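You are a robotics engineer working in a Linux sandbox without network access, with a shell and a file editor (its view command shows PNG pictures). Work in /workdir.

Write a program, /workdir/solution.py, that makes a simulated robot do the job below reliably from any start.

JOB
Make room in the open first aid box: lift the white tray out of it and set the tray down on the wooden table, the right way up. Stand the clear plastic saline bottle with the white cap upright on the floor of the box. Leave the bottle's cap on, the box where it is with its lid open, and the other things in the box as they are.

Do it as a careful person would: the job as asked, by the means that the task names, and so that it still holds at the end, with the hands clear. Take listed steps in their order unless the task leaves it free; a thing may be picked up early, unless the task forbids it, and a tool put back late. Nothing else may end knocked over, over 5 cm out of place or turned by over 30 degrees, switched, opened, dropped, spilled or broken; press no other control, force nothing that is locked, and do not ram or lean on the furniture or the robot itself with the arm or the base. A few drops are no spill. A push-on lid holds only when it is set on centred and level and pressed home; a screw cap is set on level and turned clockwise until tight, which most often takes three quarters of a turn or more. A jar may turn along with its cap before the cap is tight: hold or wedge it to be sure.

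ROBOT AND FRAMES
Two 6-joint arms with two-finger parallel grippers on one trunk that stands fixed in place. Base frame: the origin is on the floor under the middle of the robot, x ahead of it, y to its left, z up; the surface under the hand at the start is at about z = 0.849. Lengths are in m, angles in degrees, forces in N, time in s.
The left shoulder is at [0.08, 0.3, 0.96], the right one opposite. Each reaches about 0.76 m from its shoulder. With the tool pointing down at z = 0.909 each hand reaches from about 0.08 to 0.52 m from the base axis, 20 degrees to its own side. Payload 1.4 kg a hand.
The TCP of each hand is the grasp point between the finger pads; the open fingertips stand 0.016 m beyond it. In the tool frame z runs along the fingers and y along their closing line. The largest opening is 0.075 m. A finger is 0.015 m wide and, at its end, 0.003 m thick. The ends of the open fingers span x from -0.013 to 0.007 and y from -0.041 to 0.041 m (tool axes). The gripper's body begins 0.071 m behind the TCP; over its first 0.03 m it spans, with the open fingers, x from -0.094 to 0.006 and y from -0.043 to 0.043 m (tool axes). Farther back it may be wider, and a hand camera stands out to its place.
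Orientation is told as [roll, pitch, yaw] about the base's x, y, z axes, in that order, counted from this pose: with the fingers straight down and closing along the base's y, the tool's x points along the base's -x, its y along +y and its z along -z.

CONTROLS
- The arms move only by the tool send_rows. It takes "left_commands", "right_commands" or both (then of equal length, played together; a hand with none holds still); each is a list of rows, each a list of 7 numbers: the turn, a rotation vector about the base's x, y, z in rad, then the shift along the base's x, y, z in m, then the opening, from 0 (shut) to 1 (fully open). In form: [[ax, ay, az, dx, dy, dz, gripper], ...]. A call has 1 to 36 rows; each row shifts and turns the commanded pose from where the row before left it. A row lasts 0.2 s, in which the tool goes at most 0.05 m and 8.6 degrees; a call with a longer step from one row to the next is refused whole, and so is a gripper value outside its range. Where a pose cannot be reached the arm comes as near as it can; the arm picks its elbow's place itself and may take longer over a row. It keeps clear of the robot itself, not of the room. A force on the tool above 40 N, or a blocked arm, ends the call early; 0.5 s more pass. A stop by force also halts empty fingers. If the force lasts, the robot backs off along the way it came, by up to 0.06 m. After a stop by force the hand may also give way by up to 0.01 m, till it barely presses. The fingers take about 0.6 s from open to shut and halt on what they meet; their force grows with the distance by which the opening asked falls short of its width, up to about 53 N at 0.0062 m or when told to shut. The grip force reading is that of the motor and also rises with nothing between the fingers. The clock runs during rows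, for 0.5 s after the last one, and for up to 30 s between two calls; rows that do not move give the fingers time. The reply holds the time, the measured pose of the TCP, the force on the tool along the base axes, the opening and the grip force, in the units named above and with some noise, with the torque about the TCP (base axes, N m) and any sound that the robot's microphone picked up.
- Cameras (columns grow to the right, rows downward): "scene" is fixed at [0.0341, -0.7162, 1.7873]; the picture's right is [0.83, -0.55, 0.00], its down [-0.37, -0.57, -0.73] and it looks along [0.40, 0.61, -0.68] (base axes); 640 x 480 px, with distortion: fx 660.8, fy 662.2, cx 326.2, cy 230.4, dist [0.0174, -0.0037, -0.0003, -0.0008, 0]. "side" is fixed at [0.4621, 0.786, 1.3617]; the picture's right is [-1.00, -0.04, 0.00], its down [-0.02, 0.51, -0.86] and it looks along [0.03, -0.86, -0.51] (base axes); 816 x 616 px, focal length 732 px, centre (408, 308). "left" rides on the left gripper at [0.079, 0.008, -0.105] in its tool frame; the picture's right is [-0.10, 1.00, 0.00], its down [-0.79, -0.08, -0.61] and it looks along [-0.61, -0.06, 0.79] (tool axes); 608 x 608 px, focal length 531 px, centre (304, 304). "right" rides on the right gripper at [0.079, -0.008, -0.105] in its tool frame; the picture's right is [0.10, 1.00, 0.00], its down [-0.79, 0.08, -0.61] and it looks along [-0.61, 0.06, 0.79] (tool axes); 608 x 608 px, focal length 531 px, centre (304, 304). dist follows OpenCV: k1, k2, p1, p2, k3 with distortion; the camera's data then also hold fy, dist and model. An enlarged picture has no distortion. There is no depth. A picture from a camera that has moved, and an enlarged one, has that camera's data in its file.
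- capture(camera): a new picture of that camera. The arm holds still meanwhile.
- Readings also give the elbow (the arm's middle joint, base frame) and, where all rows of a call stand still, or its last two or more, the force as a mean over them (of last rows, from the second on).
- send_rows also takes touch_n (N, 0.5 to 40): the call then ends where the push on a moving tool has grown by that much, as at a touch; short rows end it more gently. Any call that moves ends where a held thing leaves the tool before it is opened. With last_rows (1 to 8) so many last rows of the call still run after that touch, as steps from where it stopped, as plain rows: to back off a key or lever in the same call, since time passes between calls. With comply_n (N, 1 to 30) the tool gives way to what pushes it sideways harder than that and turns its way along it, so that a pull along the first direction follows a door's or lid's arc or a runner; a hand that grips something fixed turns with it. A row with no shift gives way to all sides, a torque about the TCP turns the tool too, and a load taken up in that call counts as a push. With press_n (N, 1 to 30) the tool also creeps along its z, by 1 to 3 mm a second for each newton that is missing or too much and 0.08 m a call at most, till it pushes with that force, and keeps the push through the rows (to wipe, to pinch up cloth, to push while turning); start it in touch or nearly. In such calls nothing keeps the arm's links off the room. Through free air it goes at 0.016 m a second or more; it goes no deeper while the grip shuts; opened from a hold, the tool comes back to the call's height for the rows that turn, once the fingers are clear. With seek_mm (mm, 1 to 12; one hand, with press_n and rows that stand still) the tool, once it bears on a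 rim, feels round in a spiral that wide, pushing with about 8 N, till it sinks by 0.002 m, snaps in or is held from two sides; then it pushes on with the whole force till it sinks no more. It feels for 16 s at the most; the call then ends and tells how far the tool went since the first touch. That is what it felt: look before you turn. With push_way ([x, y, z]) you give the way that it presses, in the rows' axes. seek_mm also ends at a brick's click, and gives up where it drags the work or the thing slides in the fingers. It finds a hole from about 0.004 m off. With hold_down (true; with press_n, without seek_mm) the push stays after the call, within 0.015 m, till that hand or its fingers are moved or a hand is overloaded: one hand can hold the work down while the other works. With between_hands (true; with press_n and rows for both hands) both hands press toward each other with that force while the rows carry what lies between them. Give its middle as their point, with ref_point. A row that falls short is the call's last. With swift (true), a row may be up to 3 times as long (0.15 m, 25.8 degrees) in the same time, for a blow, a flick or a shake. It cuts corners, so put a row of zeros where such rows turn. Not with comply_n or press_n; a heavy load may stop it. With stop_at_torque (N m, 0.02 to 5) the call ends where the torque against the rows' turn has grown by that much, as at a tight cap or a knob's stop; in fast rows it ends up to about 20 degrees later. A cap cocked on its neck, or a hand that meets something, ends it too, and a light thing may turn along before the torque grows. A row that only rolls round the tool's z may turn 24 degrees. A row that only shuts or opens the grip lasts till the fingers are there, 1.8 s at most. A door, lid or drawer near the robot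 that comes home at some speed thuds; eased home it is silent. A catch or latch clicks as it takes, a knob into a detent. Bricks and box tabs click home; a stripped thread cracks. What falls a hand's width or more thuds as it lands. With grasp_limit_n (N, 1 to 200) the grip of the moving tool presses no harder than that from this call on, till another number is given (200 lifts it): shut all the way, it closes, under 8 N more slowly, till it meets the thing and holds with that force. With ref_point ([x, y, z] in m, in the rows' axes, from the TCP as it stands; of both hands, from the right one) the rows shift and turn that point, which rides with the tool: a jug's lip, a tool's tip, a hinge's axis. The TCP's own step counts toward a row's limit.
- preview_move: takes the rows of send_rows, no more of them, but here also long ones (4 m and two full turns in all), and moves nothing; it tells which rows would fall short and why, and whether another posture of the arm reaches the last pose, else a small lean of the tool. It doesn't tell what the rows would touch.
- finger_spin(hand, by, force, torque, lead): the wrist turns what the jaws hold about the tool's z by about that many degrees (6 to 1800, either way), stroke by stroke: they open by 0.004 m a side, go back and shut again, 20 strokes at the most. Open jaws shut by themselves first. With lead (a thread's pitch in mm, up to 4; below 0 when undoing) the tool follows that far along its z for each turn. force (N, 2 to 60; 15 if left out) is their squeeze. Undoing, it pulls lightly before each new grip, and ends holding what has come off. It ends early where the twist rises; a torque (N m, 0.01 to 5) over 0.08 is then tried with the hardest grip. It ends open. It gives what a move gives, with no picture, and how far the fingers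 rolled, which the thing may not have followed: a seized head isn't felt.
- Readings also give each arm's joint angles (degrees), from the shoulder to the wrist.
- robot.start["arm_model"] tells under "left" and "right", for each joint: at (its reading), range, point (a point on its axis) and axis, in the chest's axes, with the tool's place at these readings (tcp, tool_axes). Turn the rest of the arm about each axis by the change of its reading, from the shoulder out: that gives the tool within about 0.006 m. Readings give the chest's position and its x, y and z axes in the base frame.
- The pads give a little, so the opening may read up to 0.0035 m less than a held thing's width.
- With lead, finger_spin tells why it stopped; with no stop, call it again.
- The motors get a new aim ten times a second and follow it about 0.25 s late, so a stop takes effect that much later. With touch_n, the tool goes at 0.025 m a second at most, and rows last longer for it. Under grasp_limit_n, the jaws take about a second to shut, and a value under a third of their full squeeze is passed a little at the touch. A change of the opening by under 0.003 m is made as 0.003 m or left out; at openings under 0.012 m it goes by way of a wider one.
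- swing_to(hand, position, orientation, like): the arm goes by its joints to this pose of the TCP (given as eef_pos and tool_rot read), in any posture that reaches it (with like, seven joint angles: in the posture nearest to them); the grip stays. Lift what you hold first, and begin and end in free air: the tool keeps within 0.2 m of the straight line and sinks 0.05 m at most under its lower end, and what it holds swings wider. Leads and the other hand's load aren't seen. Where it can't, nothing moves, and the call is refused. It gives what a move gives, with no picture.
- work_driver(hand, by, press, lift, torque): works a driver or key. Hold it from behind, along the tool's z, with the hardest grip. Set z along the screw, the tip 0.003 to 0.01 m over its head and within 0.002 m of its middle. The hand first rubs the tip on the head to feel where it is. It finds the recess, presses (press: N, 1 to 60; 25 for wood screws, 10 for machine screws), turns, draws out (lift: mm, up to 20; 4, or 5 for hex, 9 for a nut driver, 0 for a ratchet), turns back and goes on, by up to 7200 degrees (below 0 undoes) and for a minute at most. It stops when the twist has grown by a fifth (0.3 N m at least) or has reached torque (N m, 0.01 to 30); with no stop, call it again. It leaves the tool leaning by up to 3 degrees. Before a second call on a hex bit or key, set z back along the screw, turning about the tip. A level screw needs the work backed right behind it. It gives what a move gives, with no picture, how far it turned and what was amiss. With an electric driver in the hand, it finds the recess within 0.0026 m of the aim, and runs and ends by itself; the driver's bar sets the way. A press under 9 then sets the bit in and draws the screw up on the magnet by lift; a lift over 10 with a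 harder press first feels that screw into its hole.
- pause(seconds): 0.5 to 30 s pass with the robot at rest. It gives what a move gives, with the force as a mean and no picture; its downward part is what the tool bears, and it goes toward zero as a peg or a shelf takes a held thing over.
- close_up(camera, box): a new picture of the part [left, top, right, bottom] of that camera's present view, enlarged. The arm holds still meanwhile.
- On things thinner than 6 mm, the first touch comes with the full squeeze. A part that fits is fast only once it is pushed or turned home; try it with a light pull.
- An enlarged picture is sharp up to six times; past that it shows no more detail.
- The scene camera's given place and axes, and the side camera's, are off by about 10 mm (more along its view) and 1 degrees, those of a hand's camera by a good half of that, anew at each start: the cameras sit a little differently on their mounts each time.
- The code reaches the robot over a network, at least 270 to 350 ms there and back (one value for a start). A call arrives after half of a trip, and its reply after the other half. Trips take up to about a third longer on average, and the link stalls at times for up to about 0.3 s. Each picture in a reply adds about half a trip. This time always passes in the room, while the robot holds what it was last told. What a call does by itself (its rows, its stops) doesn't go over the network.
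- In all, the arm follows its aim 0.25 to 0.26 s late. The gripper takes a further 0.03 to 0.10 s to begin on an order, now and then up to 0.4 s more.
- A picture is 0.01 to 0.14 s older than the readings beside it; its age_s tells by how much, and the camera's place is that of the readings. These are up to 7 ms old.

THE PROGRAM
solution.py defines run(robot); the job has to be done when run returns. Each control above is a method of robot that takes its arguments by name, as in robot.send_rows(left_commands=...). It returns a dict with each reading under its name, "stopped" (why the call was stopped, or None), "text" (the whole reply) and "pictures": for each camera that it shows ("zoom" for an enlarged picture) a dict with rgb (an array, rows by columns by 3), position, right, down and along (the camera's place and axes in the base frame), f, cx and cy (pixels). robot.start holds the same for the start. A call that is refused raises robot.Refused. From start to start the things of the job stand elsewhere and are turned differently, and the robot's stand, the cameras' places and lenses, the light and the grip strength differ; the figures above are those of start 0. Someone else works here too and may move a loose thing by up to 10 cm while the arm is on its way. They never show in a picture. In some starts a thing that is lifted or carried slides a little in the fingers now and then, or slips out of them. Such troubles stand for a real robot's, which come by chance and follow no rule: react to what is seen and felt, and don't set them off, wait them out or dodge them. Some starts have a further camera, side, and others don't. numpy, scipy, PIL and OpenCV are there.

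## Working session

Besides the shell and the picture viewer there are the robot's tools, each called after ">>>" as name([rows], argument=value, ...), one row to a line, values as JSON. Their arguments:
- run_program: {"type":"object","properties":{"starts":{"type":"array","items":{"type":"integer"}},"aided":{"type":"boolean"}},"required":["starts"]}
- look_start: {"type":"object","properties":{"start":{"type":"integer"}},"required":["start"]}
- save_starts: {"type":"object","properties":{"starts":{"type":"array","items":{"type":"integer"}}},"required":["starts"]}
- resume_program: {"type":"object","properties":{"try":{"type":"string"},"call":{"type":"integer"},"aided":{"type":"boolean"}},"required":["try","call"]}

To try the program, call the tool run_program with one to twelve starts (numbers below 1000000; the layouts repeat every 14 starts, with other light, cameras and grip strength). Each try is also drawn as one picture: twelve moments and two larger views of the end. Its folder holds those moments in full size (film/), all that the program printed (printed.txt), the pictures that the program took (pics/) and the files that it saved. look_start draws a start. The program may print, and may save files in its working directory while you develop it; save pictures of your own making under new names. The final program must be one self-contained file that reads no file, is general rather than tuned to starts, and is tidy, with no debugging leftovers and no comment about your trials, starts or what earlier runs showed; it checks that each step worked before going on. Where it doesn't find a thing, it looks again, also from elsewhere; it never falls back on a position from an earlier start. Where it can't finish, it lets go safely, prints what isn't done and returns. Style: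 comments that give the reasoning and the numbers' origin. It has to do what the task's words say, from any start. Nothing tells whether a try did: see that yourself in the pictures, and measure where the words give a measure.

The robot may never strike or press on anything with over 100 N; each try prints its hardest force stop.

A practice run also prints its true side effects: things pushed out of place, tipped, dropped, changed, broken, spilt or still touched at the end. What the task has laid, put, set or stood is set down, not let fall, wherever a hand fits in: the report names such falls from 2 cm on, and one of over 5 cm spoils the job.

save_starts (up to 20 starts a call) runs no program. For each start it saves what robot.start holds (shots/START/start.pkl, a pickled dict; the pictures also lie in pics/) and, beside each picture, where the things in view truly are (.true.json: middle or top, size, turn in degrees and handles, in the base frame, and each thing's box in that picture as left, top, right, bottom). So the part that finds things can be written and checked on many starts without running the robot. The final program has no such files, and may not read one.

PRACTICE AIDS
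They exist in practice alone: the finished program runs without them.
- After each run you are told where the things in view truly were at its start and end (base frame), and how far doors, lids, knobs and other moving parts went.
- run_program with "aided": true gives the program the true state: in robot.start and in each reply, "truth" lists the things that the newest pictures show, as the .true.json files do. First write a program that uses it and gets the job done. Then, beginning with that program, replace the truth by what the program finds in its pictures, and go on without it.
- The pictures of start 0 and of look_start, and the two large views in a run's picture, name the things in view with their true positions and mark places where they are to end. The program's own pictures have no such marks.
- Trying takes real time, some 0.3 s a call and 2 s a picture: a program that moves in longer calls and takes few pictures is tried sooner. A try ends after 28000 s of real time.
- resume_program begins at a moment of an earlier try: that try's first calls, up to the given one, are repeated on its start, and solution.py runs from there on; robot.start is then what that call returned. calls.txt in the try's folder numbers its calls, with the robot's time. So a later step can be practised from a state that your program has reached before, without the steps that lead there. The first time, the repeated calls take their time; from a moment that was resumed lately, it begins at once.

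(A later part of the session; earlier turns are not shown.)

View /workdir/tmp/scene_a.png

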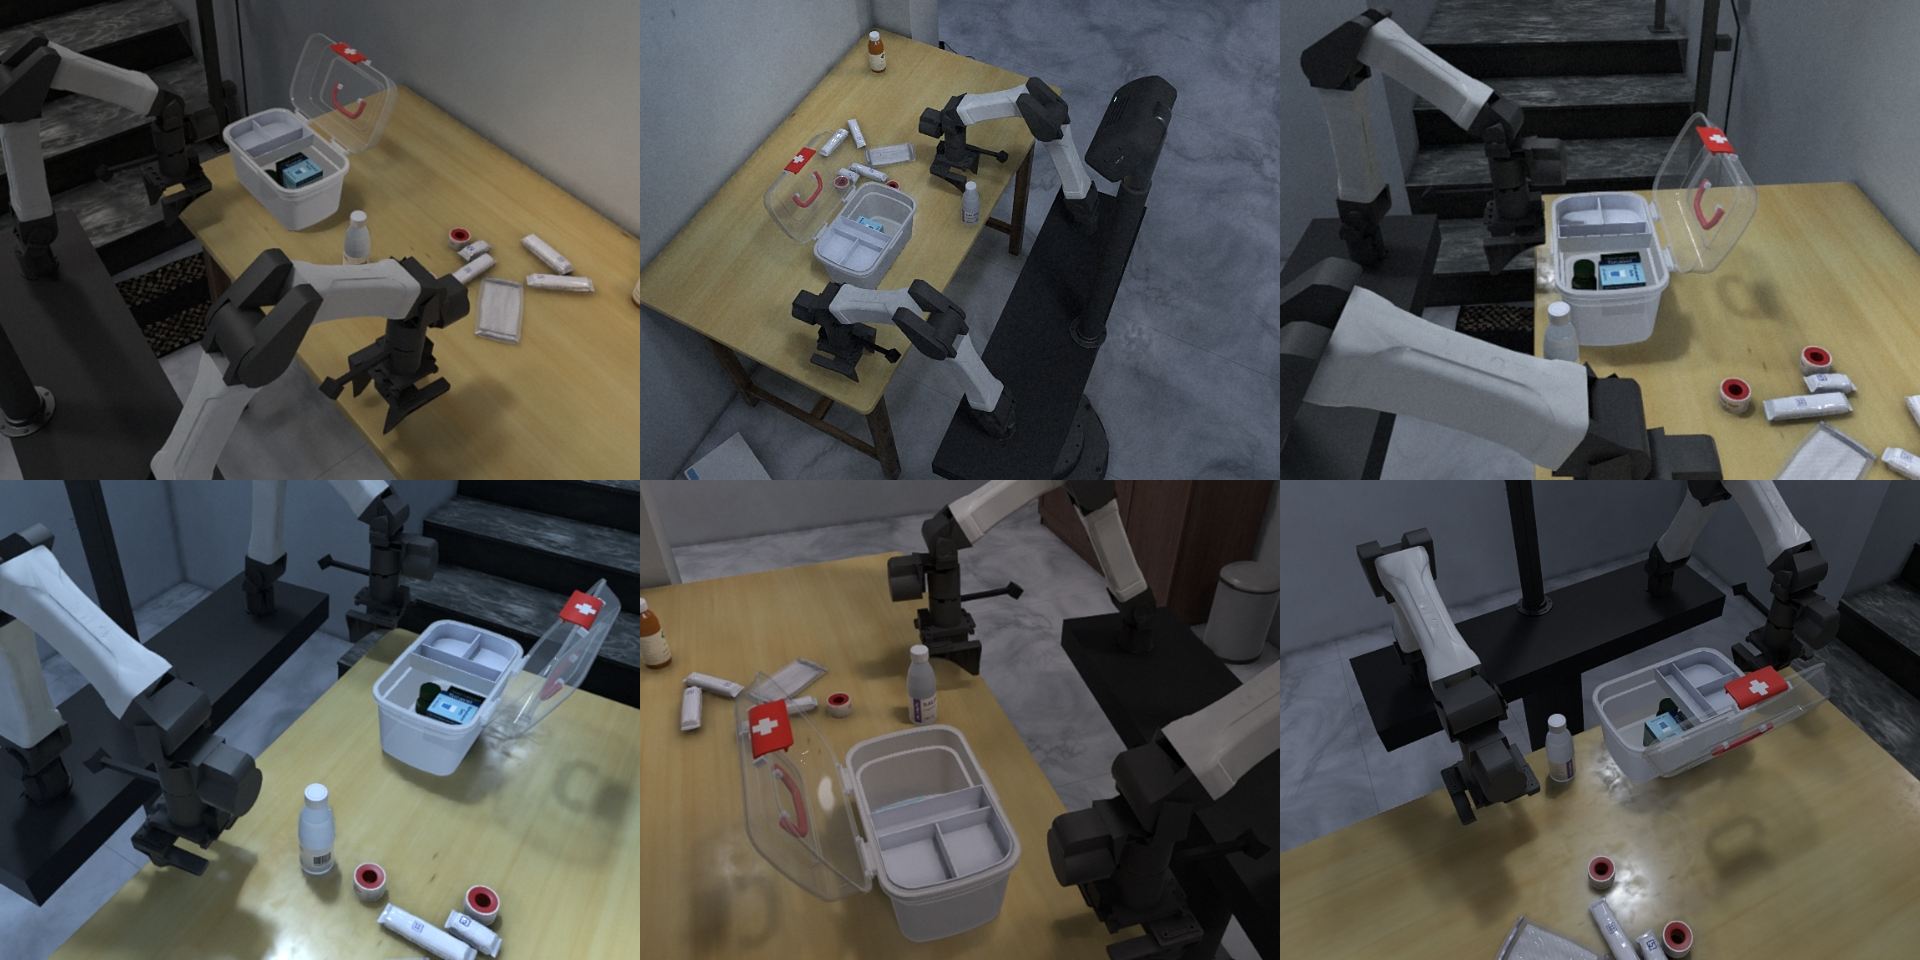

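View /workdir/tmp/scene_b.png

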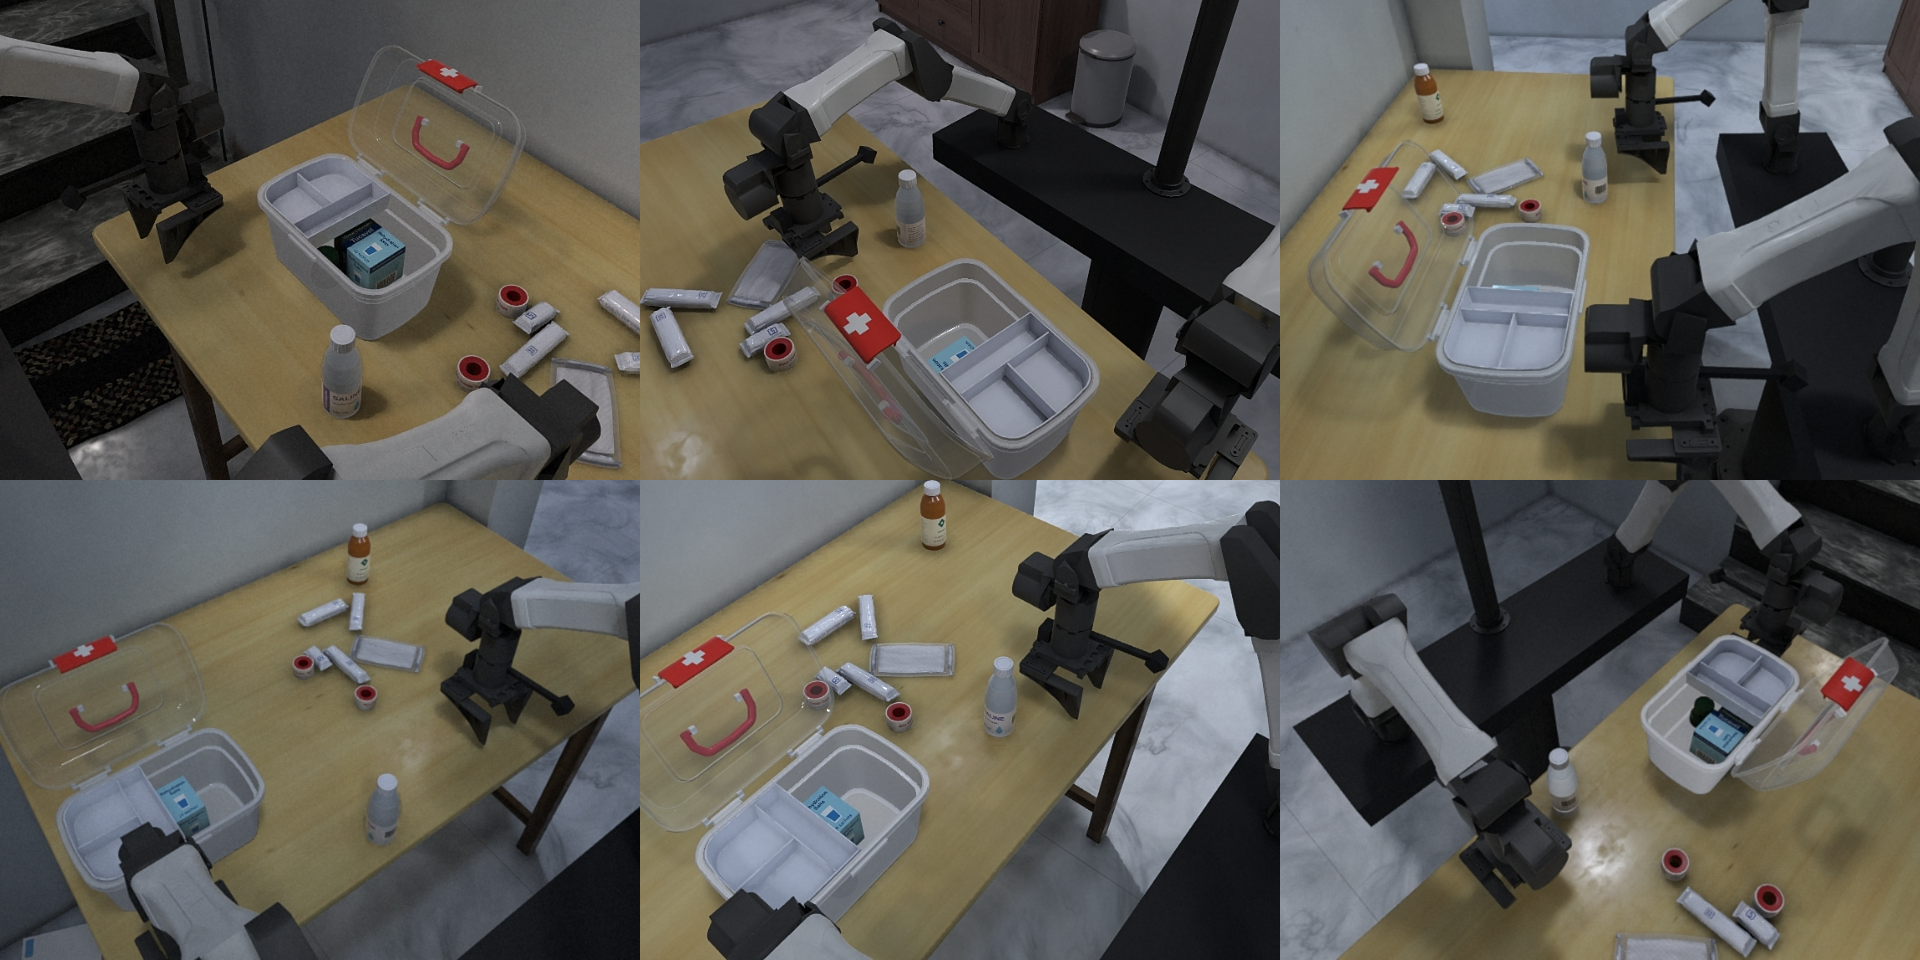

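View /workdir/tmp/scene_c.png

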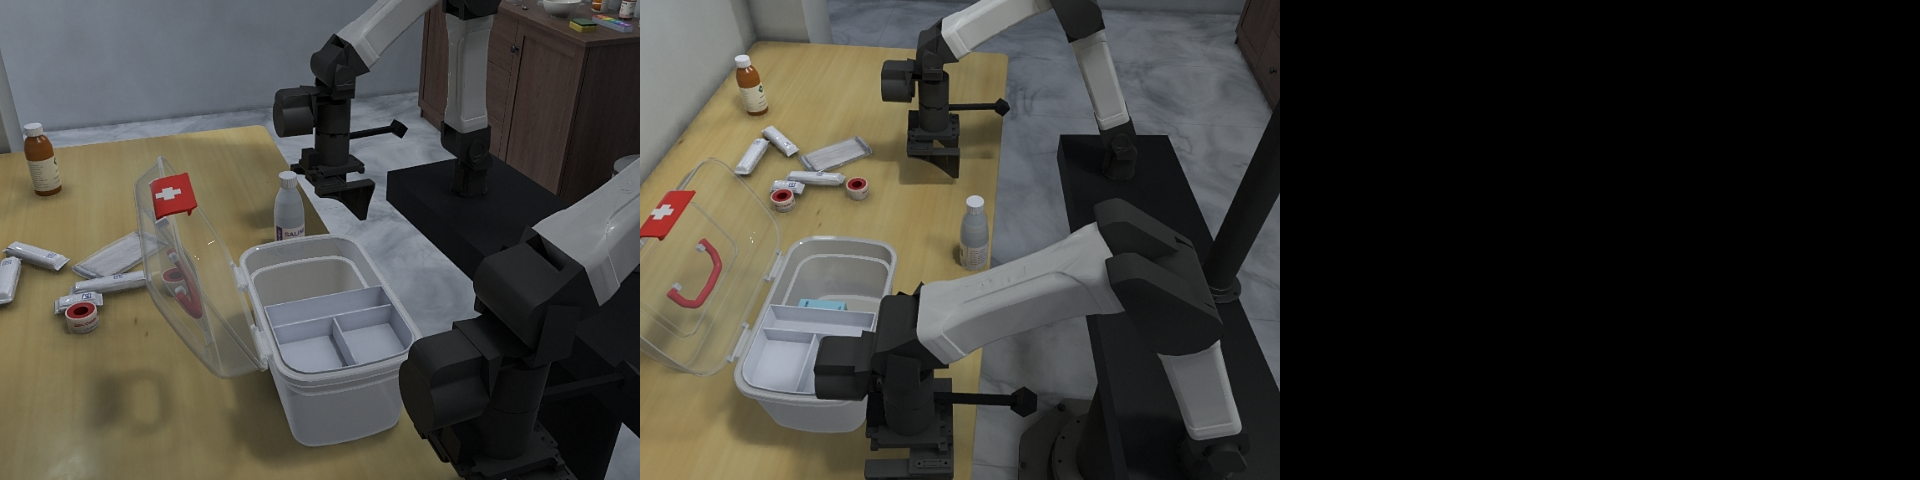

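```bash
cd /workdir; python3 -c "
import json,pickle
for i in range(14):
    d=pickle.load(open(f'shots/{i}/start.pkl','rb'))
    t=json.load(open(f'shots/{i}/pics/000_scene.true.json'))['things']
    print('==',i,d['left_eef_pos'],d['right_eef_pos'],d['chest position'],d['chest axes'][0], d['pictures']['scene']['position'], d['pictures']['scene']['f'], d['pictures'].get('side',{}).get('position'))
    for x in t:
        print('   ',x['name'],x.get('centre',x.get('top')),x.get('size'),x.get('yaw'),x.get('tilt'),x.get('foot_top_z'))
"
```

```text
== 0 [0.3069, 0.3006, 0.8849] [0.3995, -0.3031, 0.8844] [0.0001, 0.0, 0.9601] [1.0, 0.0, 0.0] [ 0.0341 -0.7162  1.7873] 660.8 [0.4621 0.786  1.3617]
    white tray [0.567, 0.308, 0.957] [0.127, 0.148, 0.031] -87.0 0 [0.941, 0.972]
    wooden table [0.73, -0.15, 0.849] [1.2, 0.71] -87.0 None None
    clear saline bottle [0.564, -0.026, 0.918] [0.049, 0.049, 0.138] -137.0 0 [0.849, 0.987]
    first aid box [0.57, 0.243, 0.852] [0.222, 0.116] -87.0 None None
    green balm jar [0.536, 0.256, 0.877] [0.043, 0.043, 0.05] -67.0 0 [0.852, 0.902]
    balm jar lid [0.536, 0.256, 0.899] [0.036, 0.036, 0.013] -67.0 0 [0.893, 0.906]
    first aid box [0.573, 0.243, 0.912] [0.275, 0.182, 0.126] -87.0 0 [0.849, 0.975]
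    dark green carton [0.597, 0.266, 0.883] [0.022, 0.066, 0.062] -86.0 0 [0.852, 0.914]
    white tape cover [0.644, -0.135, 0.863] [0.042, 0.042, 0.027] -67.0 0 [0.85, 0.876]
    tape spool [0.644, -0.135, 0.863] [0.037, 0.037, 0.027] -67.0 0 [0.849, 0.876]
    light blue carton [0.595, 0.222, 0.885] [0.062, 0.07, 0.066] -86.0 0 [0.852, 0.918]
    gauze packet [0.727, -0.249, 0.854] None None None None
    clear saline bottle cap [0.564, -0.026, 0.982] [0.028, 0.028, 0.017] -137.0 0 [0.974, 0.991]
    bandage roll [0.739, -0.156, 0.862] None None None None
    short bandage roll [0.783, -0.121, 0.862] None None None None
    white tape cover [0.776, -0.08, 0.863] [0.042, 0.042, 0.027] -137.0 0 [0.85, 0.876]
== 1 [0.3964, 0.301, 0.8849] [0.397, -0.3029, 0.8843] [0.0001, 0.0001, 0.96] [1.0, 0.0, 0.0] [-0.0672  0.8064  2.2846] 660.8 [0.8698 0.5857 1.3426]
    white tray [0.546, 0.069, 0.952] [0.127, 0.148, 0.031] -93.0 0 [0.936, 0.967]
    wooden table [0.674, -0.227, 0.844] [1.2, 0.71] -93.0 None None
    clear saline bottle [0.353, -0.207, 0.913] [0.049, 0.049, 0.138] -159.0 0 [0.844, 0.982]
    clear saline bottle cap [0.353, -0.207, 0.977] [0.028, 0.028, 0.017] -159.0 0 [0.969, 0.986]
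    white tape cover [0.59, -0.204, 0.858] [0.042, 0.042, 0.027] -73.0 0 [0.845, 0.871]
    tape spool [0.59, -0.204, 0.858] [0.037, 0.037, 0.027] -73.0 0 [0.844, 0.871]
    gauze packet [0.662, -0.325, 0.849] None None None None
    bandage roll [0.683, -0.233, 0.857] None None None None
    green balm jar [0.51, 0.02, 0.872] [0.043, 0.043, 0.05] -73.0 0 [0.847, 0.897]
    dark green carton [0.572, 0.024, 0.878] [0.022, 0.066, 0.062] -92.0 0 [0.847, 0.909]
    light blue carton [0.567, -0.02, 0.88] [0.062, 0.07, 0.066] -92.0 0 [0.847, 0.913]
    first aid box [0.547, 0.004, 0.907] [0.275, 0.182, 0.126] -93.0 0 [0.844, 0.97]
    short bandage roll [0.73, -0.202, 0.857] None None None None
    white tape cover [0.727, -0.161, 0.858] [0.042, 0.042, 0.027] -143.0 0 [0.845, 0.871]
    tape spool [0.727, -0.161, 0.858] [0.037, 0.037, 0.027] -143.0 0 [0.844, 0.871]
    bandage roll [0.792, -0.357, 0.857] None None None None
== 2 [0.2961, 0.2469, 0.8909] [0.3976, -0.3031, 0.8844] [-0.0, -0.0002, 0.96] [1.0, 0.0, 0.0] [ 0.4144 -0.5987  1.5259] 589.8 [0.8338 0.607  1.2898]
    white tray [0.482, 0.227, 0.961] [0.127, 0.148, 0.031] -89.0 0 [0.946, 0.977]
    wooden table [0.728, -0.092, 0.854] [1.2, 0.71] -89.0 None None
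    clear saline bottle [0.408, -0.022, 0.923] [0.049, 0.049, 0.138] 164.0 0 [0.854, 0.992]
    balm jar lid [0.449, 0.176, 0.904] [0.036, 0.036, 0.013] -69.0 0 [0.897, 0.91]
    green balm jar [0.449, 0.176, 0.882] [0.043, 0.043, 0.05] -69.0 0 [0.857, 0.907]
    first aid box [0.486, 0.162, 0.917] [0.275, 0.182, 0.126] -89.0 0 [0.854, 0.979]
    dark green carton [0.511, 0.184, 0.888] [0.022, 0.066, 0.062] -88.0 0 [0.857, 0.919]
    light blue carton [0.508, 0.14, 0.89] [0.062, 0.07, 0.066] -88.0 0 [0.857, 0.923]
    clear saline bottle cap [0.408, -0.022, 0.986] [0.028, 0.028, 0.017] 164.0 0 [0.978, 0.995]
    white tape cover [0.643, -0.074, 0.867] [0.042, 0.042, 0.027] -69.0 0 [0.854, 0.881]
    tape spool [0.643, -0.074, 0.867] [0.037, 0.037, 0.027] -69.0 0 [0.854, 0.881]
    gauze packet [0.722, -0.19, 0.859] None None None None
    red carrying handle [0.64, 0.165, 1.019] None None None None
    first aid box lid [0.639, 0.165, 1.046] None None None None
    bandage roll [0.737, -0.098, 0.866] None None None None
    red latch [0.645, 0.165, 1.136] None None None None
== 3 [0.3058, 0.3022, 0.8845] [0.3065, -0.2978, 0.8844] [0.0001, 0.0, 0.96] [1.0, 0.0, 0.0] [ 0.7155 -0.6233  1.5285] 576.7 [0.468  0.7685 1.2928]
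    white tray [0.552, 0.187, 0.967] [0.127, 0.148, 0.031] -95.0 0 [0.951, 0.982]
    wooden table [0.653, -0.254, 0.859] [1.2, 0.71] -95.0 None None
    clear saline bottle [0.489, -0.222, 0.928] [0.049, 0.049, 0.138] -78.0 0 [0.859, 0.997]
    clear saline bottle cap [0.489, -0.222, 0.992] [0.028, 0.028, 0.017] -78.0 0 [0.983, 1.0]
    green balm jar [0.514, 0.14, 0.887] [0.043, 0.043, 0.05] -75.0 0 [0.862, 0.912]
    balm jar lid [0.514, 0.14, 0.909] [0.036, 0.036, 0.013] -75.0 0 [0.903, 0.916]
    white tape cover [0.57, -0.227, 0.873] [0.042, 0.042, 0.027] -75.0 0 [0.86, 0.886]
    tape spool [0.57, -0.227, 0.873] [0.037, 0.037, 0.027] -75.0 0 [0.859, 0.886]
    first aid box [0.55, 0.122, 0.922] [0.275, 0.182, 0.126] -95.0 0 [0.859, 0.985]
    dark green carton [0.576, 0.142, 0.893] [0.022, 0.066, 0.062] -94.0 0 [0.862, 0.924]
    light blue carton [0.569, 0.098, 0.895] [0.062, 0.07, 0.066] -94.0 0 [0.862, 0.928]
    gauze packet [0.636, -0.351, 0.864] None None None None
    bandage roll [0.662, -0.261, 0.871] None None None None
    short bandage roll [0.71, -0.233, 0.872] None None None None
    white tape cover [0.709, -0.191, 0.873] [0.042, 0.042, 0.027] -145.0 0 [0.86, 0.886]
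    tape spool [0.709, -0.191, 0.873] [0.037, 0.037, 0.027] -145.0 0 [0.859, 0.886]
== 4 [0.3078, 0.303, 0.885] [0.3977, -0.2992, 0.8844] [0.0002, -0.0001, 0.96] [1.0, 0.0, 0.0] [0.6212 0.6578 1.5346] 631.4 [ 0.7908 -0.7181  1.2554]
    white tray [0.544, 0.188, 0.956] [0.127, 0.148, 0.031] -83.0 0 [0.941, 0.972]
    wooden table [0.736, -0.245, 0.849] [1.2, 0.71] -83.0 None None
    clear saline bottle [0.508, -0.185, 0.918] [0.049, 0.049, 0.138] -155.0 0 [0.849, 0.987]
    clear saline bottle cap [0.508, -0.185, 0.981] [0.028, 0.028, 0.017] -155.0 0 [0.973, 0.99]
    white tape cover [0.649, -0.236, 0.862] [0.042, 0.042, 0.027] -63.0 0 [0.849, 0.876]
    tape spool [0.649, -0.236, 0.862] [0.037, 0.037, 0.027] -63.0 0 [0.849, 0.876]
    green balm jar [0.516, 0.135, 0.877] [0.043, 0.043, 0.05] -63.0 0 [0.852, 0.902]
    balm jar lid [0.516, 0.135, 0.899] [0.036, 0.036, 0.013] -63.0 0 [0.892, 0.905]
    first aid box [0.554, 0.124, 0.912] [0.275, 0.182, 0.126] -83.0 0 [0.849, 0.974]
    dark green carton [0.577, 0.149, 0.883] [0.022, 0.066, 0.062] -82.0 0 [0.852, 0.914]
    light blue carton [0.578, 0.104, 0.885] [0.062, 0.07, 0.066] -82.0 0 [0.852, 0.918]
    gauze packet [0.739, -0.344, 0.854] None None None None
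    bandage roll [0.746, -0.25, 0.861] None None None None
    short bandage roll [0.787, -0.212, 0.861] None None None None
    white tape cover [0.777, -0.172, 0.862] [0.042, 0.042, 0.027] -133.0 0 [0.849, 0.876]
    tape spool [0.777, -0.172, 0.862] [0.037, 0.037, 0.027] -133.0 0 [0.849, 0.876]
== 5 [0.3981, 0.2975, 0.8854] [0.3975, -0.2994, 0.884] [-0.0002, -0.0001, 0.96] [1.0, 0.0, 0.0] [ 0.9081 -0.3687  1.5916] 495.1 [ 0.0766 -1.0386  1.387 ]
    white tray [0.466, 0.105, 0.96] [0.127, 0.148, 0.031] -93.0 0 [0.945, 0.976]
    wooden table [0.712, -0.233, 0.853] [1.2, 0.71] -93.0 None None
    clear saline bottle [0.424, -0.17, 0.922] [0.049, 0.049, 0.138] 157.0 0 [0.853, 0.991]
    clear saline bottle cap [0.424, -0.17, 0.986] [0.028, 0.028, 0.017] 157.0 0 [0.977, 0.994]
    green balm jar [0.429, 0.057, 0.881] [0.043, 0.043, 0.05] -73.0 0 [0.856, 0.906]
    balm jar lid [0.429, 0.057, 0.903] [0.036, 0.036, 0.013] -73.0 0 [0.896, 0.909]
    white tape cover [0.628, -0.209, 0.867] [0.042, 0.042, 0.027] -73.0 0 [0.853, 0.88]
    tape spool [0.628, -0.209, 0.866] [0.037, 0.037, 0.027] -73.0 0 [0.853, 0.88]
    dark green carton [0.491, 0.06, 0.887] [0.022, 0.066, 0.062] -92.0 0 [0.856, 0.918]
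    first aid box [0.465, 0.04, 0.916] [0.275, 0.182, 0.126] -93.0 0 [0.853, 0.978]
    light blue carton [0.485, 0.017, 0.889] [0.062, 0.07, 0.066] -92.0 0 [0.856, 0.922]
    gauze packet [0.698, -0.33, 0.858] None None None None
    bandage roll [0.721, -0.239, 0.865] None None None None
    red carrying handle [0.618, 0.032, 1.018] None None None None
    first aid box lid [0.617, 0.032, 1.045] None None None None
    short bandage roll [0.768, -0.209, 0.866] None None None None
== 6 [0.3972, 0.3005, 0.8852] [0.3975, -0.2995, 0.8842] [-0.0001, -0.0, 0.9602] [1.0, 0.0, 0.0] [ 0.1772 -0.4259  1.5985] 660.8 [ 0.7106 -0.6863  1.2583]
    white tray [0.608, 0.163, 0.948] [0.127, 0.148, 0.031] -90.0 0 [0.933, 0.964]
    wooden table [0.7, -0.161, 0.841] [1.2, 0.71] -90.0 None None
    clear saline bottle [0.462, -0.062, 0.91] [0.049, 0.049, 0.138] -35.0 0 [0.841, 0.979]
    first aid box [0.608, 0.098, 0.844] [0.222, 0.116] -90.0 None None
    balm jar lid [0.575, 0.112, 0.891] [0.036, 0.036, 0.013] -70.0 0 [0.884, 0.897]
    green balm jar [0.575, 0.112, 0.869] [0.043, 0.043, 0.05] -70.0 0 [0.844, 0.894]
    clear saline bottle cap [0.462, -0.062, 0.973] [0.028, 0.028, 0.017] -35.0 0 [0.965, 0.982]
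    white tape cover [0.615, -0.142, 0.854] [0.042, 0.042, 0.027] -70.0 0 [0.841, 0.868]
    tape spool [0.615, -0.142, 0.854] [0.037, 0.037, 0.027] -70.0 0 [0.841, 0.868]
    first aid box [0.611, 0.098, 0.904] [0.275, 0.182, 0.126] -90.0 0 [0.841, 0.966]
    dark green carton [0.636, 0.119, 0.875] [0.022, 0.066, 0.062] -89.0 0 [0.844, 0.906]
    gauze packet [0.692, -0.259, 0.846] None None None None
    light blue carton [0.633, 0.075, 0.877] [0.062, 0.07, 0.066] -89.0 0 [0.844, 0.91]
    bandage roll [0.709, -0.167, 0.853] None None None None
    short bandage roll [0.755, -0.134, 0.853] None None None None
    white tape cover [0.75, -0.093, 0.854] [0.042, 0.042, 0.027] -140.0 0 [0.841, 0.868]
== 7 [0.3982, 0.3015, 0.8847] [0.4972, -0.2985, 0.8748] [0.0, 0.0001, 0.96] [1.0, 0.0, 0.0] [0.8702 0.3629 1.5771] 608.0 [ 0.8118 -0.6426  1.2704]
    white tray [0.533, 0.134, 0.956] [0.127, 0.148, 0.031] -96.0 0 [0.94, 0.971]
    wooden table [0.636, -0.234, 0.848] [1.2, 0.71] -96.0 None None
    clear saline bottle [0.395, -0.231, 0.917] [0.049, 0.049, 0.138] -64.0 0 [0.848, 0.986]
    white tape cover [0.554, -0.206, 0.862] [0.042, 0.042, 0.027] -76.0 0 [0.848, 0.875]
    tape spool [0.554, -0.206, 0.862] [0.037, 0.037, 0.027] -76.0 0 [0.848, 0.875]
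    gauze packet [0.618, -0.331, 0.853] None None None None
    bandage roll [0.645, -0.241, 0.86] None None None None
    clear saline bottle cap [0.395, -0.231, 0.981] [0.028, 0.028, 0.017] -64.0 0 [0.972, 0.989]
    short bandage roll [0.693, -0.213, 0.861] None None None None
    white tape cover [0.693, -0.172, 0.862] [0.042, 0.042, 0.027] -146.0 0 [0.848, 0.875]
    tape spool [0.693, -0.172, 0.862] [0.037, 0.037, 0.027] -146.0 0 [0.848, 0.875]
    green balm jar [0.495, 0.088, 0.876] [0.043, 0.043, 0.05] -76.0 0 [0.851, 0.901]
    balm jar lid [0.495, 0.088, 0.898] [0.036, 0.036, 0.013] -76.0 0 [0.892, 0.905]
    bandage roll [0.746, -0.372, 0.86] None None None None
    dark green carton [0.557, 0.088, 0.882] [0.022, 0.066, 0.062] -95.0 0 [0.851, 0.913]
    first aid box [0.53, 0.069, 0.911] [0.275, 0.182, 0.126] -96.0 0 [0.848, 0.974]
== 8 [0.3056, 0.3021, 0.8845] [0.3065, -0.3, 0.884] [-0.0001, 0.0, 0.9601] [1.0, 0.0, 0.0] [0.4153 0.6334 1.5033] 545.8 [ 0.8113 -0.6791  1.2592]
    white tray [0.54, 0.203, 0.951] [0.127, 0.148, 0.031] -95.0 0 [0.935, 0.966]
    wooden table [0.646, -0.188, 0.844] [1.2, 0.71] -95.0 None None
    clear saline bottle [0.441, -0.221, 0.912] [0.049, 0.049, 0.138] 86.0 0 [0.843, 0.981]
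    clear saline bottle cap [0.441, -0.221, 0.976] [0.028, 0.028, 0.017] 86.0 0 [0.968, 0.985]
    balm jar lid [0.502, 0.156, 0.893] [0.036, 0.036, 0.013] -75.0 0 [0.887, 0.9]
    green balm jar [0.502, 0.156, 0.871] [0.043, 0.043, 0.05] -75.0 0 [0.846, 0.896]
    first aid box [0.537, 0.138, 0.906] [0.275, 0.182, 0.126] -95.0 0 [0.843, 0.969]
    white tape cover [0.563, -0.162, 0.857] [0.042, 0.042, 0.027] -75.0 0 [0.844, 0.87]
    tape spool [0.563, -0.162, 0.857] [0.037, 0.037, 0.027] -75.0 0 [0.843, 0.87]
    dark green carton [0.564, 0.158, 0.877] [0.022, 0.066, 0.062] -94.0 0 [0.846, 0.908]
    light blue carton [0.556, 0.114, 0.879] [0.062, 0.07, 0.066] -94.0 0 [0.846, 0.912]
    gauze packet [0.629, -0.286, 0.848] None None None None
    bandage roll [0.654, -0.195, 0.856] None None None None
    short bandage roll [0.702, -0.167, 0.856] None None None None
    white tape cover [0.701, -0.126, 0.857] [0.042, 0.042, 0.027] -145.0 0 [0.844, 0.87]
    tape spool [0.701, -0.126, 0.857] [0.037, 0.037, 0.027] -145.0 0 [0.843, 0.87]
== 9 [0.3077, 0.2989, 0.8854] [0.398, -0.2997, 0.8846] [0.0, 0.0, 0.9599] [1.0, 0.0, 0.0] [0.0424 0.3335 1.6917] 604.2 [ 0.1454 -0.7273  1.1558]
    white tray [0.552, 0.311, 0.948] [0.127, 0.148, 0.031] -90.0 0 [0.932, 0.963]
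    wooden table [0.693, -0.192, 0.84] [1.2, 0.71] -90.0 None None
    clear saline bottle [0.379, -0.021, 0.909] [0.049, 0.049, 0.138] 143.0 0 [0.84, 0.978]
    first aid box [0.552, 0.246, 0.843] [0.222, 0.116] -90.0 None None
    balm jar lid [0.518, 0.261, 0.89] [0.036, 0.036, 0.013] -70.0 0 [0.884, 0.897]
    green balm jar [0.518, 0.261, 0.868] [0.043, 0.043, 0.05] -70.0 0 [0.843, 0.893]
    white tape cover [0.608, -0.173, 0.854] [0.042, 0.042, 0.027] -70.0 0 [0.841, 0.867]
    tape spool [0.608, -0.173, 0.854] [0.037, 0.037, 0.027] -70.0 0 [0.84, 0.867]
    first aid box [0.555, 0.246, 0.903] [0.275, 0.182, 0.126] -90.0 0 [0.84, 0.966]
    dark green carton [0.58, 0.268, 0.874] [0.022, 0.066, 0.062] -89.0 0 [0.843, 0.905]
    light blue carton [0.576, 0.224, 0.876] [0.062, 0.07, 0.066] -89.0 0 [0.843, 0.909]
    gauze packet [0.685, -0.291, 0.845] None None None None
    clear saline bottle cap [0.379, -0.021, 0.973] [0.028, 0.028, 0.017] 143.0 0 [0.965, 0.982]
    bandage roll [0.702, -0.198, 0.853] None None None None
    short bandage roll [0.747, -0.166, 0.853] None None None None
    white tape cover [0.742, -0.125, 0.854] [0.042, 0.042, 0.027] -140.0 0 [0.841, 0.867]
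== 10 [0.3051, 0.3027, 0.8848] [0.3976, -0.3031, 0.8842] [0.0001, -0.0001, 0.9599] [1.0, 0.0, 0.0] [0.1129 0.366  1.6524] 660.8 [0.8093 1.005  1.4794]
    white tray [0.51, 0.208, 0.954] [0.127, 0.148, 0.031] -89.0 0 [0.938, 0.969]
    wooden table [0.696, -0.111, 0.846] [1.2, 0.71] -89.0 None None
    clear saline bottle [0.485, -0.191, 0.915] [0.049, 0.049, 0.138] 170.0 0 [0.846, 0.984]
    first aid box [0.512, 0.144, 0.849] [0.222, 0.116] -89.0 None None
    clear saline bottle cap [0.485, -0.191, 0.979] [0.028, 0.028, 0.017] 170.0 0 [0.97, 0.987]
    green balm jar [0.478, 0.157, 0.874] [0.043, 0.043, 0.05] -69.0 0 [0.849, 0.899]
    first aid box [0.515, 0.144, 0.909] [0.275, 0.182, 0.126] -89.0 0 [0.846, 0.972]
    dark green carton [0.539, 0.166, 0.88] [0.022, 0.066, 0.062] -88.0 0 [0.849, 0.911]
    light blue carton [0.537, 0.122, 0.882] [0.062, 0.07, 0.066] -88.0 0 [0.849, 0.915]
    white tape cover [0.61, -0.094, 0.86] [0.042, 0.042, 0.027] -69.0 0 [0.847, 0.873]
    tape spool [0.61, -0.094, 0.86] [0.037, 0.037, 0.027] -69.0 0 [0.846, 0.873]
    gauze packet [0.69, -0.21, 0.851] None None None None
    bandage roll [0.705, -0.117, 0.858] None None None None
    red carrying handle [0.668, 0.146, 1.011] None None None None
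    short bandage roll [0.75, -0.084, 0.859] None None None None
    first aid box lid [0.667, 0.147, 1.039] None None None None
== 11 [0.4015, 0.3021, 0.8903] [0.3969, -0.2997, 0.884] [-0.0001, 0.0001, 0.9602] [1.0, 0.0, 0.0] [ 0.7182 -0.391   1.6313] 509.8 [ 0.0185 -0.6563  1.1953]
    white tray [0.482, 0.169, 0.962] [0.127, 0.148, 0.031] -87.0 0 [0.947, 0.978]
    wooden table [0.684, -0.144, 0.855] [1.2, 0.71] -87.0 None None
    clear saline bottle [0.392, -0.172, 0.924] [0.049, 0.049, 0.138] -57.0 0 [0.855, 0.993]
    first aid box [0.485, 0.104, 0.858] [0.222, 0.116] -87.0 None None
    clear saline bottle cap [0.392, -0.172, 0.988] [0.028, 0.028, 0.017] -57.0 0 [0.979, 0.996]
    green balm jar [0.451, 0.117, 0.883] [0.043, 0.043, 0.05] -67.0 0 [0.858, 0.908]
    balm jar lid [0.451, 0.117, 0.905] [0.036, 0.036, 0.013] -67.0 0 [0.898, 0.911]
    dark green carton [0.512, 0.127, 0.889] [0.022, 0.066, 0.062] -86.0 0 [0.858, 0.92]
    first aid box [0.489, 0.105, 0.918] [0.275, 0.182, 0.126] -87.0 0 [0.855, 0.98]
    light blue carton [0.511, 0.083, 0.891] [0.062, 0.07, 0.066] -86.0 0 [0.858, 0.924]
    white tape cover [0.598, -0.13, 0.869] [0.042, 0.042, 0.027] -67.0 0 [0.855, 0.882]
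    tape spool [0.598, -0.13, 0.868] [0.037, 0.037, 0.027] -67.0 0 [0.855, 0.882]
    gauze packet [0.681, -0.243, 0.86] None None None None
    red carrying handle [0.642, 0.112, 1.02] None None None None
    bandage roll [0.693, -0.15, 0.867] None None None None
    first aid box lid [0.641, 0.113, 1.047] None None None None
== 12 [0.3974, 0.2973, 0.8851] [0.3028, -0.2998, 0.8838] [-0.0, -0.0001, 0.9601] [1.0, 0.0, 0.0] [0.7512 0.6217 1.4326] 660.8 [ 0.4273 -0.7899  1.2302]
    white tray [0.502, 0.095, 0.948] [0.127, 0.148, 0.031] -96.0 0 [0.932, 0.963]
    wooden table [0.715, -0.252, 0.84] [1.2, 0.71] -96.0 None None
    clear saline bottle [0.435, -0.258, 0.909] [0.049, 0.049, 0.138] 173.0 0 [0.84, 0.978]
    clear saline bottle cap [0.435, -0.258, 0.973] [0.028, 0.028, 0.017] 173.0 0 [0.965, 0.982]
    balm jar lid [0.464, 0.048, 0.89] [0.036, 0.036, 0.013] -76.0 0 [0.884, 0.897]
    green balm jar [0.464, 0.048, 0.868] [0.043, 0.043, 0.05] -76.0 0 [0.843, 0.893]
    dark green carton [0.526, 0.049, 0.874] [0.022, 0.066, 0.062] -95.0 0 [0.843, 0.905]
    first aid box [0.499, 0.03, 0.903] [0.275, 0.182, 0.126] -96.0 0 [0.84, 0.966]
    light blue carton [0.518, 0.005, 0.876] [0.062, 0.07, 0.066] -95.0 0 [0.843, 0.909]
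    white tape cover [0.632, -0.224, 0.854] [0.042, 0.042, 0.027] -76.0 0 [0.841, 0.867]
    tape spool [0.632, -0.224, 0.854] [0.037, 0.037, 0.027] -76.0 0 [0.84, 0.867]
    red carrying handle [0.652, 0.014, 1.005] None None None None
    gauze packet [0.697, -0.349, 0.845] None None None None
    first aid box lid [0.651, 0.015, 1.033] None None None None
    bandage roll [0.723, -0.259, 0.853] None None None None
== 13 [0.3965, 0.2996, 0.8855] [0.3963, -0.3027, 0.8841] [-0.0001, -0.0, 0.96] [1.0, 0.0, 0.0] [0.3802 0.6156 1.5822] 555.5 [0.8971 0.61   1.2949]
    white tray [0.574, 0.209, 0.96] [0.127, 0.148, 0.031] -95.0 0 [0.944, 0.975]
    wooden table [0.672, -0.258, 0.852] [1.2, 0.71] -95.0 None None
    clear saline bottle [0.359, -0.054, 0.921] [0.049, 0.049, 0.138] -29.0 0 [0.852, 0.99]
    green balm jar [0.536, 0.163, 0.88] [0.043, 0.043, 0.05] -75.0 0 [0.855, 0.905]
    white tape cover [0.589, -0.231, 0.866] [0.042, 0.042, 0.027] -75.0 0 [0.853, 0.879]
    tape spool [0.589, -0.231, 0.866] [0.037, 0.037, 0.027] -75.0 0 [0.852, 0.879]
    first aid box [0.571, 0.145, 0.915] [0.275, 0.182, 0.126] -95.0 0 [0.852, 0.978]
    dark green carton [0.598, 0.164, 0.886] [0.022, 0.066, 0.062] -94.0 0 [0.855, 0.917]
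    light blue carton [0.59, 0.12, 0.888] [0.062, 0.07, 0.066] -94.0 0 [0.855, 0.921]
    gauze packet [0.654, -0.355, 0.857] None None None None
    clear saline bottle cap [0.359, -0.054, 0.985] [0.028, 0.028, 0.017] -29.0 0 [0.976, 0.993]
    bandage roll [0.68, -0.265, 0.864] None None None None
    short bandage roll [0.728, -0.237, 0.865] None None None None
    white tape cover [0.727, -0.195, 0.866] [0.042, 0.042, 0.027] -145.0 0 [0.853, 0.879]
    tape spool [0.727, -0.195, 0.866] [0.037, 0.037, 0.027] -145.0 0 [0.852, 0.879]
    red carrying handle [0.724, 0.13, 1.017] None None None None
```

```bash
cd /workdir; mkdir -p dev; cat > dev/k0.py <<'E'
import pickle, numpy as np
from scipy.spatial.transform import Rotation as Rot
np.set_printoptions(precision=4,suppress=True,linewidth=150)
for s in (0,7):
  d=pickle.load(open(f'shots/{s}/start.pkl','rb'))
  for h in ('left','right'):
    m=d['arm_model'][h]
    q=np.array([0,0,0,90,90,90,0.])
    dq=np.radians(q-np.array(m['at']))
    R=np.eye(3);t=np.zeros(3)
    print(h)
    for i in range(7):
        p=np.array(m['point'][i]);a=np.array(m['axis'][i])
        print(i,R@p+t,R@a)
        if np.linalg.norm(a)<.5: continue
        r=Rot.from_rotvec(a/np.linalg.norm(a)*dq[i]).as_matrix()
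        t=t+R@(p-r@p);R=R@r
    print(R@m['tcp']+t); print(R@np.array(m['tool_axes']).T)
    R0=np.diag([-1,1,-1.])
    print('tool', (Rot.from_euler('xyz',d[h+'_tool_rot'],degrees=True).as_matrix()@R0).T, m['tool_axes'])
for s in range(14):
  d=pickle.load(open(f'shots/{s}/start.pkl','rb'))
  for h in ('left','right'):
    R=Rot.from_euler('xyz',d[h+'_tool_rot'],degrees=True).as_matrix()@np.diag([-1,1,-1.])
    p=d['pictures'][h]
    print(s,h,R.T@(p['position']-d[h+'_eef_pos']),R.T@p['along'],p['f'],p['cx'],p['cy'],p.get('dist'),p['rgb'].shape,d[h+'_finger_gap'])
  for c in ('scene','side'):
    p=d['pictures'].get(c)
    if p: print('   ',c,p['f'],p.get('fy'),p.get('model'),p.get('dist'),p['rgb'].shape)
E
python3 dev/k0.py
python3 -c "
import cv2, numpy as np
ims=[cv2.resize(cv2.imread(f'shots/{i}/pics/000_{h}.png'),(304,304),interpolation=cv2.INTER_AREA) for i in range(12) for h in ('left','right')]
cv2.imwrite(f'tmp/hands.png',np.vstack([np.hstack(ims[i:i+6]) for i in range(0,len(ims),6)]))
"
```

```text
left
0 [ 0.06    0.3    -0.0409] [ 0.  0. -1.]
1 [0.08   0.2999 0.    ] [-0.  1.  0.]
2 [0.08   0.2999 0.    ] [0. 0. 0.]
3 [0.08  0.3   0.264] [-0.  1. -0.]
4 [0.325 0.3   0.324] [-0.  1. -0.]
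5 [0.3645 0.3    0.2501] [1. 0. 0.]
6 [0.3251 0.3    0.2147] [-0.  0.  1.]
[0.281  0.3    0.0837]
[[-1. -0.  0.]
 [-0.  1. -0.]
 [-0. -0. -1.]]
tool [[-1.      0.007  -0.007 ]
 [ 0.0069  1.      0.0052]
 [ 0.007   0.0052 -1.    ]] [[-1.0, 0.0066, -0.0063], [0.0066, 1.0, 0.0047], [0.0063, 0.0047, -1.0]]
right
0 [ 0.06   -0.3    -0.0409] [0. 0. 1.]
1 [ 0.08 -0.3   0.  ] [0.0001 1.     0.    ]
2 [ 0.08 -0.3   0.  ] [0. 0. 0.]
3 [ 0.08  -0.3    0.264] [0.0001 1.     0.    ]
4 [ 0.325 -0.3    0.324] [0.0001 1.     0.    ]
5 [ 0.3645 -0.3     0.25  ] [-1.      0.0001  0.0001]
6 [ 0.325  -0.3     0.2147] [-0.      0.0001 -1.    ]
[ 0.281  -0.3     0.0837]
[[-1.      0.     -0.    ]
 [ 0.      1.      0.0001]
 [ 0.0001  0.0001 -1.    ]]
tool [[-1.     -0.0017 -0.0087]
 [-0.0017  1.     -0.0087]
 [ 0.0087 -0.0087 -0.9999]] [[-1.0, -0.0012, -0.0091], [-0.0011, 1.0, -0.008], [0.0092, -0.008, -0.9999]]
left
0 [ 0.06    0.3    -0.0409] [ 0.  0. -1.]
1 [0.08 0.3  0.  ] [-0.  1.  0.]
2 [0.08 0.3  0.  ] [0. 0. 0.]
3 [0.08  0.3   0.264] [-0.  1.  0.]
4 [0.325 0.3   0.324] [-0.  1.  0.]
5 [0.3645 0.3    0.25  ] [ 1.      0.     -0.0001]
6 [0.325  0.2999 0.2146] [ 0.0001 -0.0001  1.    ]
[0.2811 0.3    0.0837]
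[[-1.      0.     -0.0001]
 [ 0.      1.      0.0001]
 [ 0.0001  0.0001 -1.    ]]
tool [[-1.      0.0017 -0.007 ]
 [ 0.0018  1.     -0.0017]
 [ 0.007  -0.0018 -1.    ]] [[-1.0, 0.0016, -0.0064], [0.0016, 1.0, -0.0011], [0.0064, -0.0011, -1.0]]
right
0 [ 0.06   -0.3    -0.0409] [0. 0. 1.]
1 [ 0.08 -0.3   0.  ] [0. 1. 0.]
2 [ 0.08 -0.3   0.  ] [0. 0. 0.]
3 [ 0.08  -0.3    0.264] [0. 1. 0.]
4 [ 0.325 -0.3    0.324] [0. 1. 0.]
5 [ 0.3645 -0.3     0.25  ] [-1.  0. -0.]
6 [ 0.325  -0.3     0.2147] [-0. -0. -1.]
[ 0.281  -0.3001  0.0838]
[[-1.      0.0001 -0.    ]
 [ 0.0001  1.     -0.    ]
 [ 0.     -0.     -1.    ]]
tool [[-1.      0.     -0.0052]
 [ 0.      1.     -0.0052]
 [ 0.0052 -0.0052 -1.    ]] [[-1.0, -0.0004, -0.0049], [-0.0004, 1.0, -0.0061], [0.0049, -0.0061, -1.0]]
0 left [ 0.0787  0.008  -0.1044] [-0.6089 -0.0587  0.7911] 531.3 304.0 304.0 None (608, 608, 3) 0.075
0 right [ 0.079  -0.007  -0.1055] [-0.6094  0.0609  0.7904] 531.3 304.0 304.0 None (608, 608, 3) 0.075
    scene 660.8 662.2 radial [ 0.0174 -0.0037 -0.0003 -0.0008  0.    ] (480, 640, 3)
    side 732.0 None None None (616, 816, 3)
1 left [ 0.079   0.0082 -0.1045] [-0.6094 -0.059   0.7907] 531.3 304.0 304.0 None (608, 608, 3) 0.0749
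1 right [ 0.0787 -0.0073 -0.1055] [-0.609   0.061   0.7908] 531.3 304.0 304.0 None (608, 608, 3) 0.0749
    scene 660.8 662.2 radial [ 0.0174 -0.0037 -0.0003 -0.0008  0.    ] (480, 640, 3)
    side 844.7 None None None (616, 816, 3)
2 left [ 0.0787  0.0082 -0.1045] [-0.6096 -0.0573  0.7906] 531.3 304.0 304.0 None (608, 608, 3) 0.075
2 right [ 0.0786 -0.0071 -0.1054] [-0.6094  0.0607  0.7905] 531.3 304.0 304.0 None (608, 608, 3) 0.075
    scene 589.8 591.1 radial [ 0.0174 -0.0037 -0.0003 -0.0008  0.    ] (480, 640, 3)
    side 820.2 None None None (616, 816, 3)
3 left [ 0.0787  0.0081 -0.1045] [-0.6095 -0.0617  0.7905] 531.3 304.0 304.0 None (608, 608, 3) 0.075
3 right [ 0.0786 -0.0074 -0.1054] [-0.6093  0.0577  0.7908] 531.3 304.0 304.0 None (608, 608, 3) 0.075
    scene 576.7 578.0 radial [ 0.0174 -0.0037 -0.0003 -0.0008  0.    ] (480, 640, 3)
    side 825.9 None None None (616, 816, 3)
4 left [ 0.0775  0.008  -0.1026] [-0.6109 -0.0602  0.7895] 531.3 304.0 304.0 None (608, 608, 3) 0.075
4 right [ 0.0787 -0.0072 -0.1054] [-0.6098  0.0595  0.7903] 531.3 304.0 304.0 None (608, 608, 3) 0.075
    scene 631.4 632.8 radial [ 0.0174 -0.0037 -0.0003 -0.0008  0.    ] (480, 640, 3)
    side 846.2 None None None (616, 816, 3)
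5 left [ 0.0787  0.0079 -0.1043] [-0.6093 -0.058   0.7908] 531.3 304.0 304.0 None (608, 608, 3) 0.075
5 right [ 0.0787 -0.0073 -0.1056] [-0.6096  0.0611  0.7904] 531.3 304.0 304.0 None (608, 608, 3) 0.075
    scene 495.1 496.2 radial [ 0.0174 -0.0037 -0.0003 -0.0008  0.    ] (480, 640, 3)
    side 846.2 None None None (616, 816, 3)
6 left [ 0.0787  0.0082 -0.1045] [-0.6099 -0.0594  0.7903] 531.3 304.0 304.0 None (608, 608, 3) 0.0751
6 right [ 0.0751 -0.0069 -0.1007] [-0.6099  0.0598  0.7902] 531.3 304.0 304.0 None (608, 608, 3) 0.0751
    scene 660.8 662.2 radial [ 0.0174 -0.0037 -0.0003 -0.0008  0.    ] (480, 640, 3)
    side 846.2 None None None (616, 816, 3)
7 left [ 0.0788  0.0079 -0.1044] [-0.6085 -0.0594  0.7914] 531.3 304.0 304.0 None (608, 608, 3) 0.075
7 right [ 0.0787 -0.0073 -0.1052] [-0.6091  0.0587  0.791 ] 531.3 304.0 304.0 None (608, 608, 3) 0.075
    scene 608.0 609.3 radial [ 0.0174 -0.0037 -0.0003 -0.0008  0.    ] (480, 640, 3)
    side 839.4 None None None (616, 816, 3)
8 left [ 0.0791  0.0078 -0.1043] [-0.6094 -0.0589  0.7908] 531.3 304.0 304.0 None (608, 608, 3) 0.0749
8 right [ 0.0789 -0.0071 -0.1056] [-0.6089  0.06    0.7909] 531.3 304.0 304.0 None (608, 608, 3) 0.0749
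    scene 545.8 547.0 radial [ 0.0174 -0.0037 -0.0003 -0.0008  0.    ] (480, 640, 3)
    side 846.2 None None None (616, 816, 3)
9 left [ 0.0787  0.0081 -0.1046] [-0.6083 -0.06    0.7914] 531.3 304.0 304.0 None (608, 608, 3) 0.075
9 right [ 0.0787 -0.007  -0.1053] [-0.6092  0.0591  0.7907] 531.3 304.0 304.0 None (608, 608, 3) 0.075
    scene 604.2 605.5 radial [ 0.0174 -0.0037 -0.0003 -0.0008  0.    ] (480, 640, 3)
    side 758.3 None None None (616, 816, 3)
10 left [ 0.0787  0.0079 -0.1044] [-0.6095 -0.0583  0.7907] 531.3 304.0 304.0 None (608, 608, 3) 0.075
10 right [ 0.0789 -0.0071 -0.1055] [-0.6101  0.061   0.79  ] 531.3 304.0 304.0 None (608, 608, 3) 0.075
    scene 660.8 662.2 radial [ 0.0174 -0.0037 -0.0003 -0.0008  0.    ] (480, 640, 3)
    side 846.2 None None None (616, 816, 3)
11 left [ 0.0787  0.0079 -0.1042] [-0.6097 -0.0598  0.7903] 531.3 304.0 304.0 None (608, 608, 3) 0.075
11 right [ 0.0788 -0.0071 -0.1055] [-0.6098  0.0597  0.7903] 531.3 304.0 304.0 None (608, 608, 3) 0.075
    scene 509.8 511.0 radial [ 0.0174 -0.0037 -0.0003 -0.0008  0.    ] (480, 640, 3)
    side 846.2 None None None (616, 816, 3)
12 left [ 0.0784  0.0082 -0.1046] [-0.6087 -0.0594  0.7912] 531.3 304.0 304.0 None (608, 608, 3) 0.075
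12 right [ 0.0788 -0.007  -0.1054] [-0.6095  0.0597  0.7906] 531.3 304.0 304.0 None (608, 608, 3) 0.075
    scene 660.8 662.2 radial [ 0.0174 -0.0037 -0.0003 -0.0008  0.    ] (480, 640, 3)
    side 705.3 None None None (616, 816, 3)
13 left [ 0.0788  0.0081 -0.104 ] [-0.6096 -0.059   0.7906] 531.3 304.0 304.0 None (608, 608, 3) 0.075
13 right [ 0.0787 -0.007  -0.1054] [-0.6098  0.0602  0.7904] 531.3 304.0 304.0 None (608, 608, 3) 0.075
    scene 555.5 556.7 radial [ 0.0174 -0.0037 -0.0003 -0.0008  0.    ] (480, 640, 3)
    side 807.6 None None None (616, 816, 3)
```

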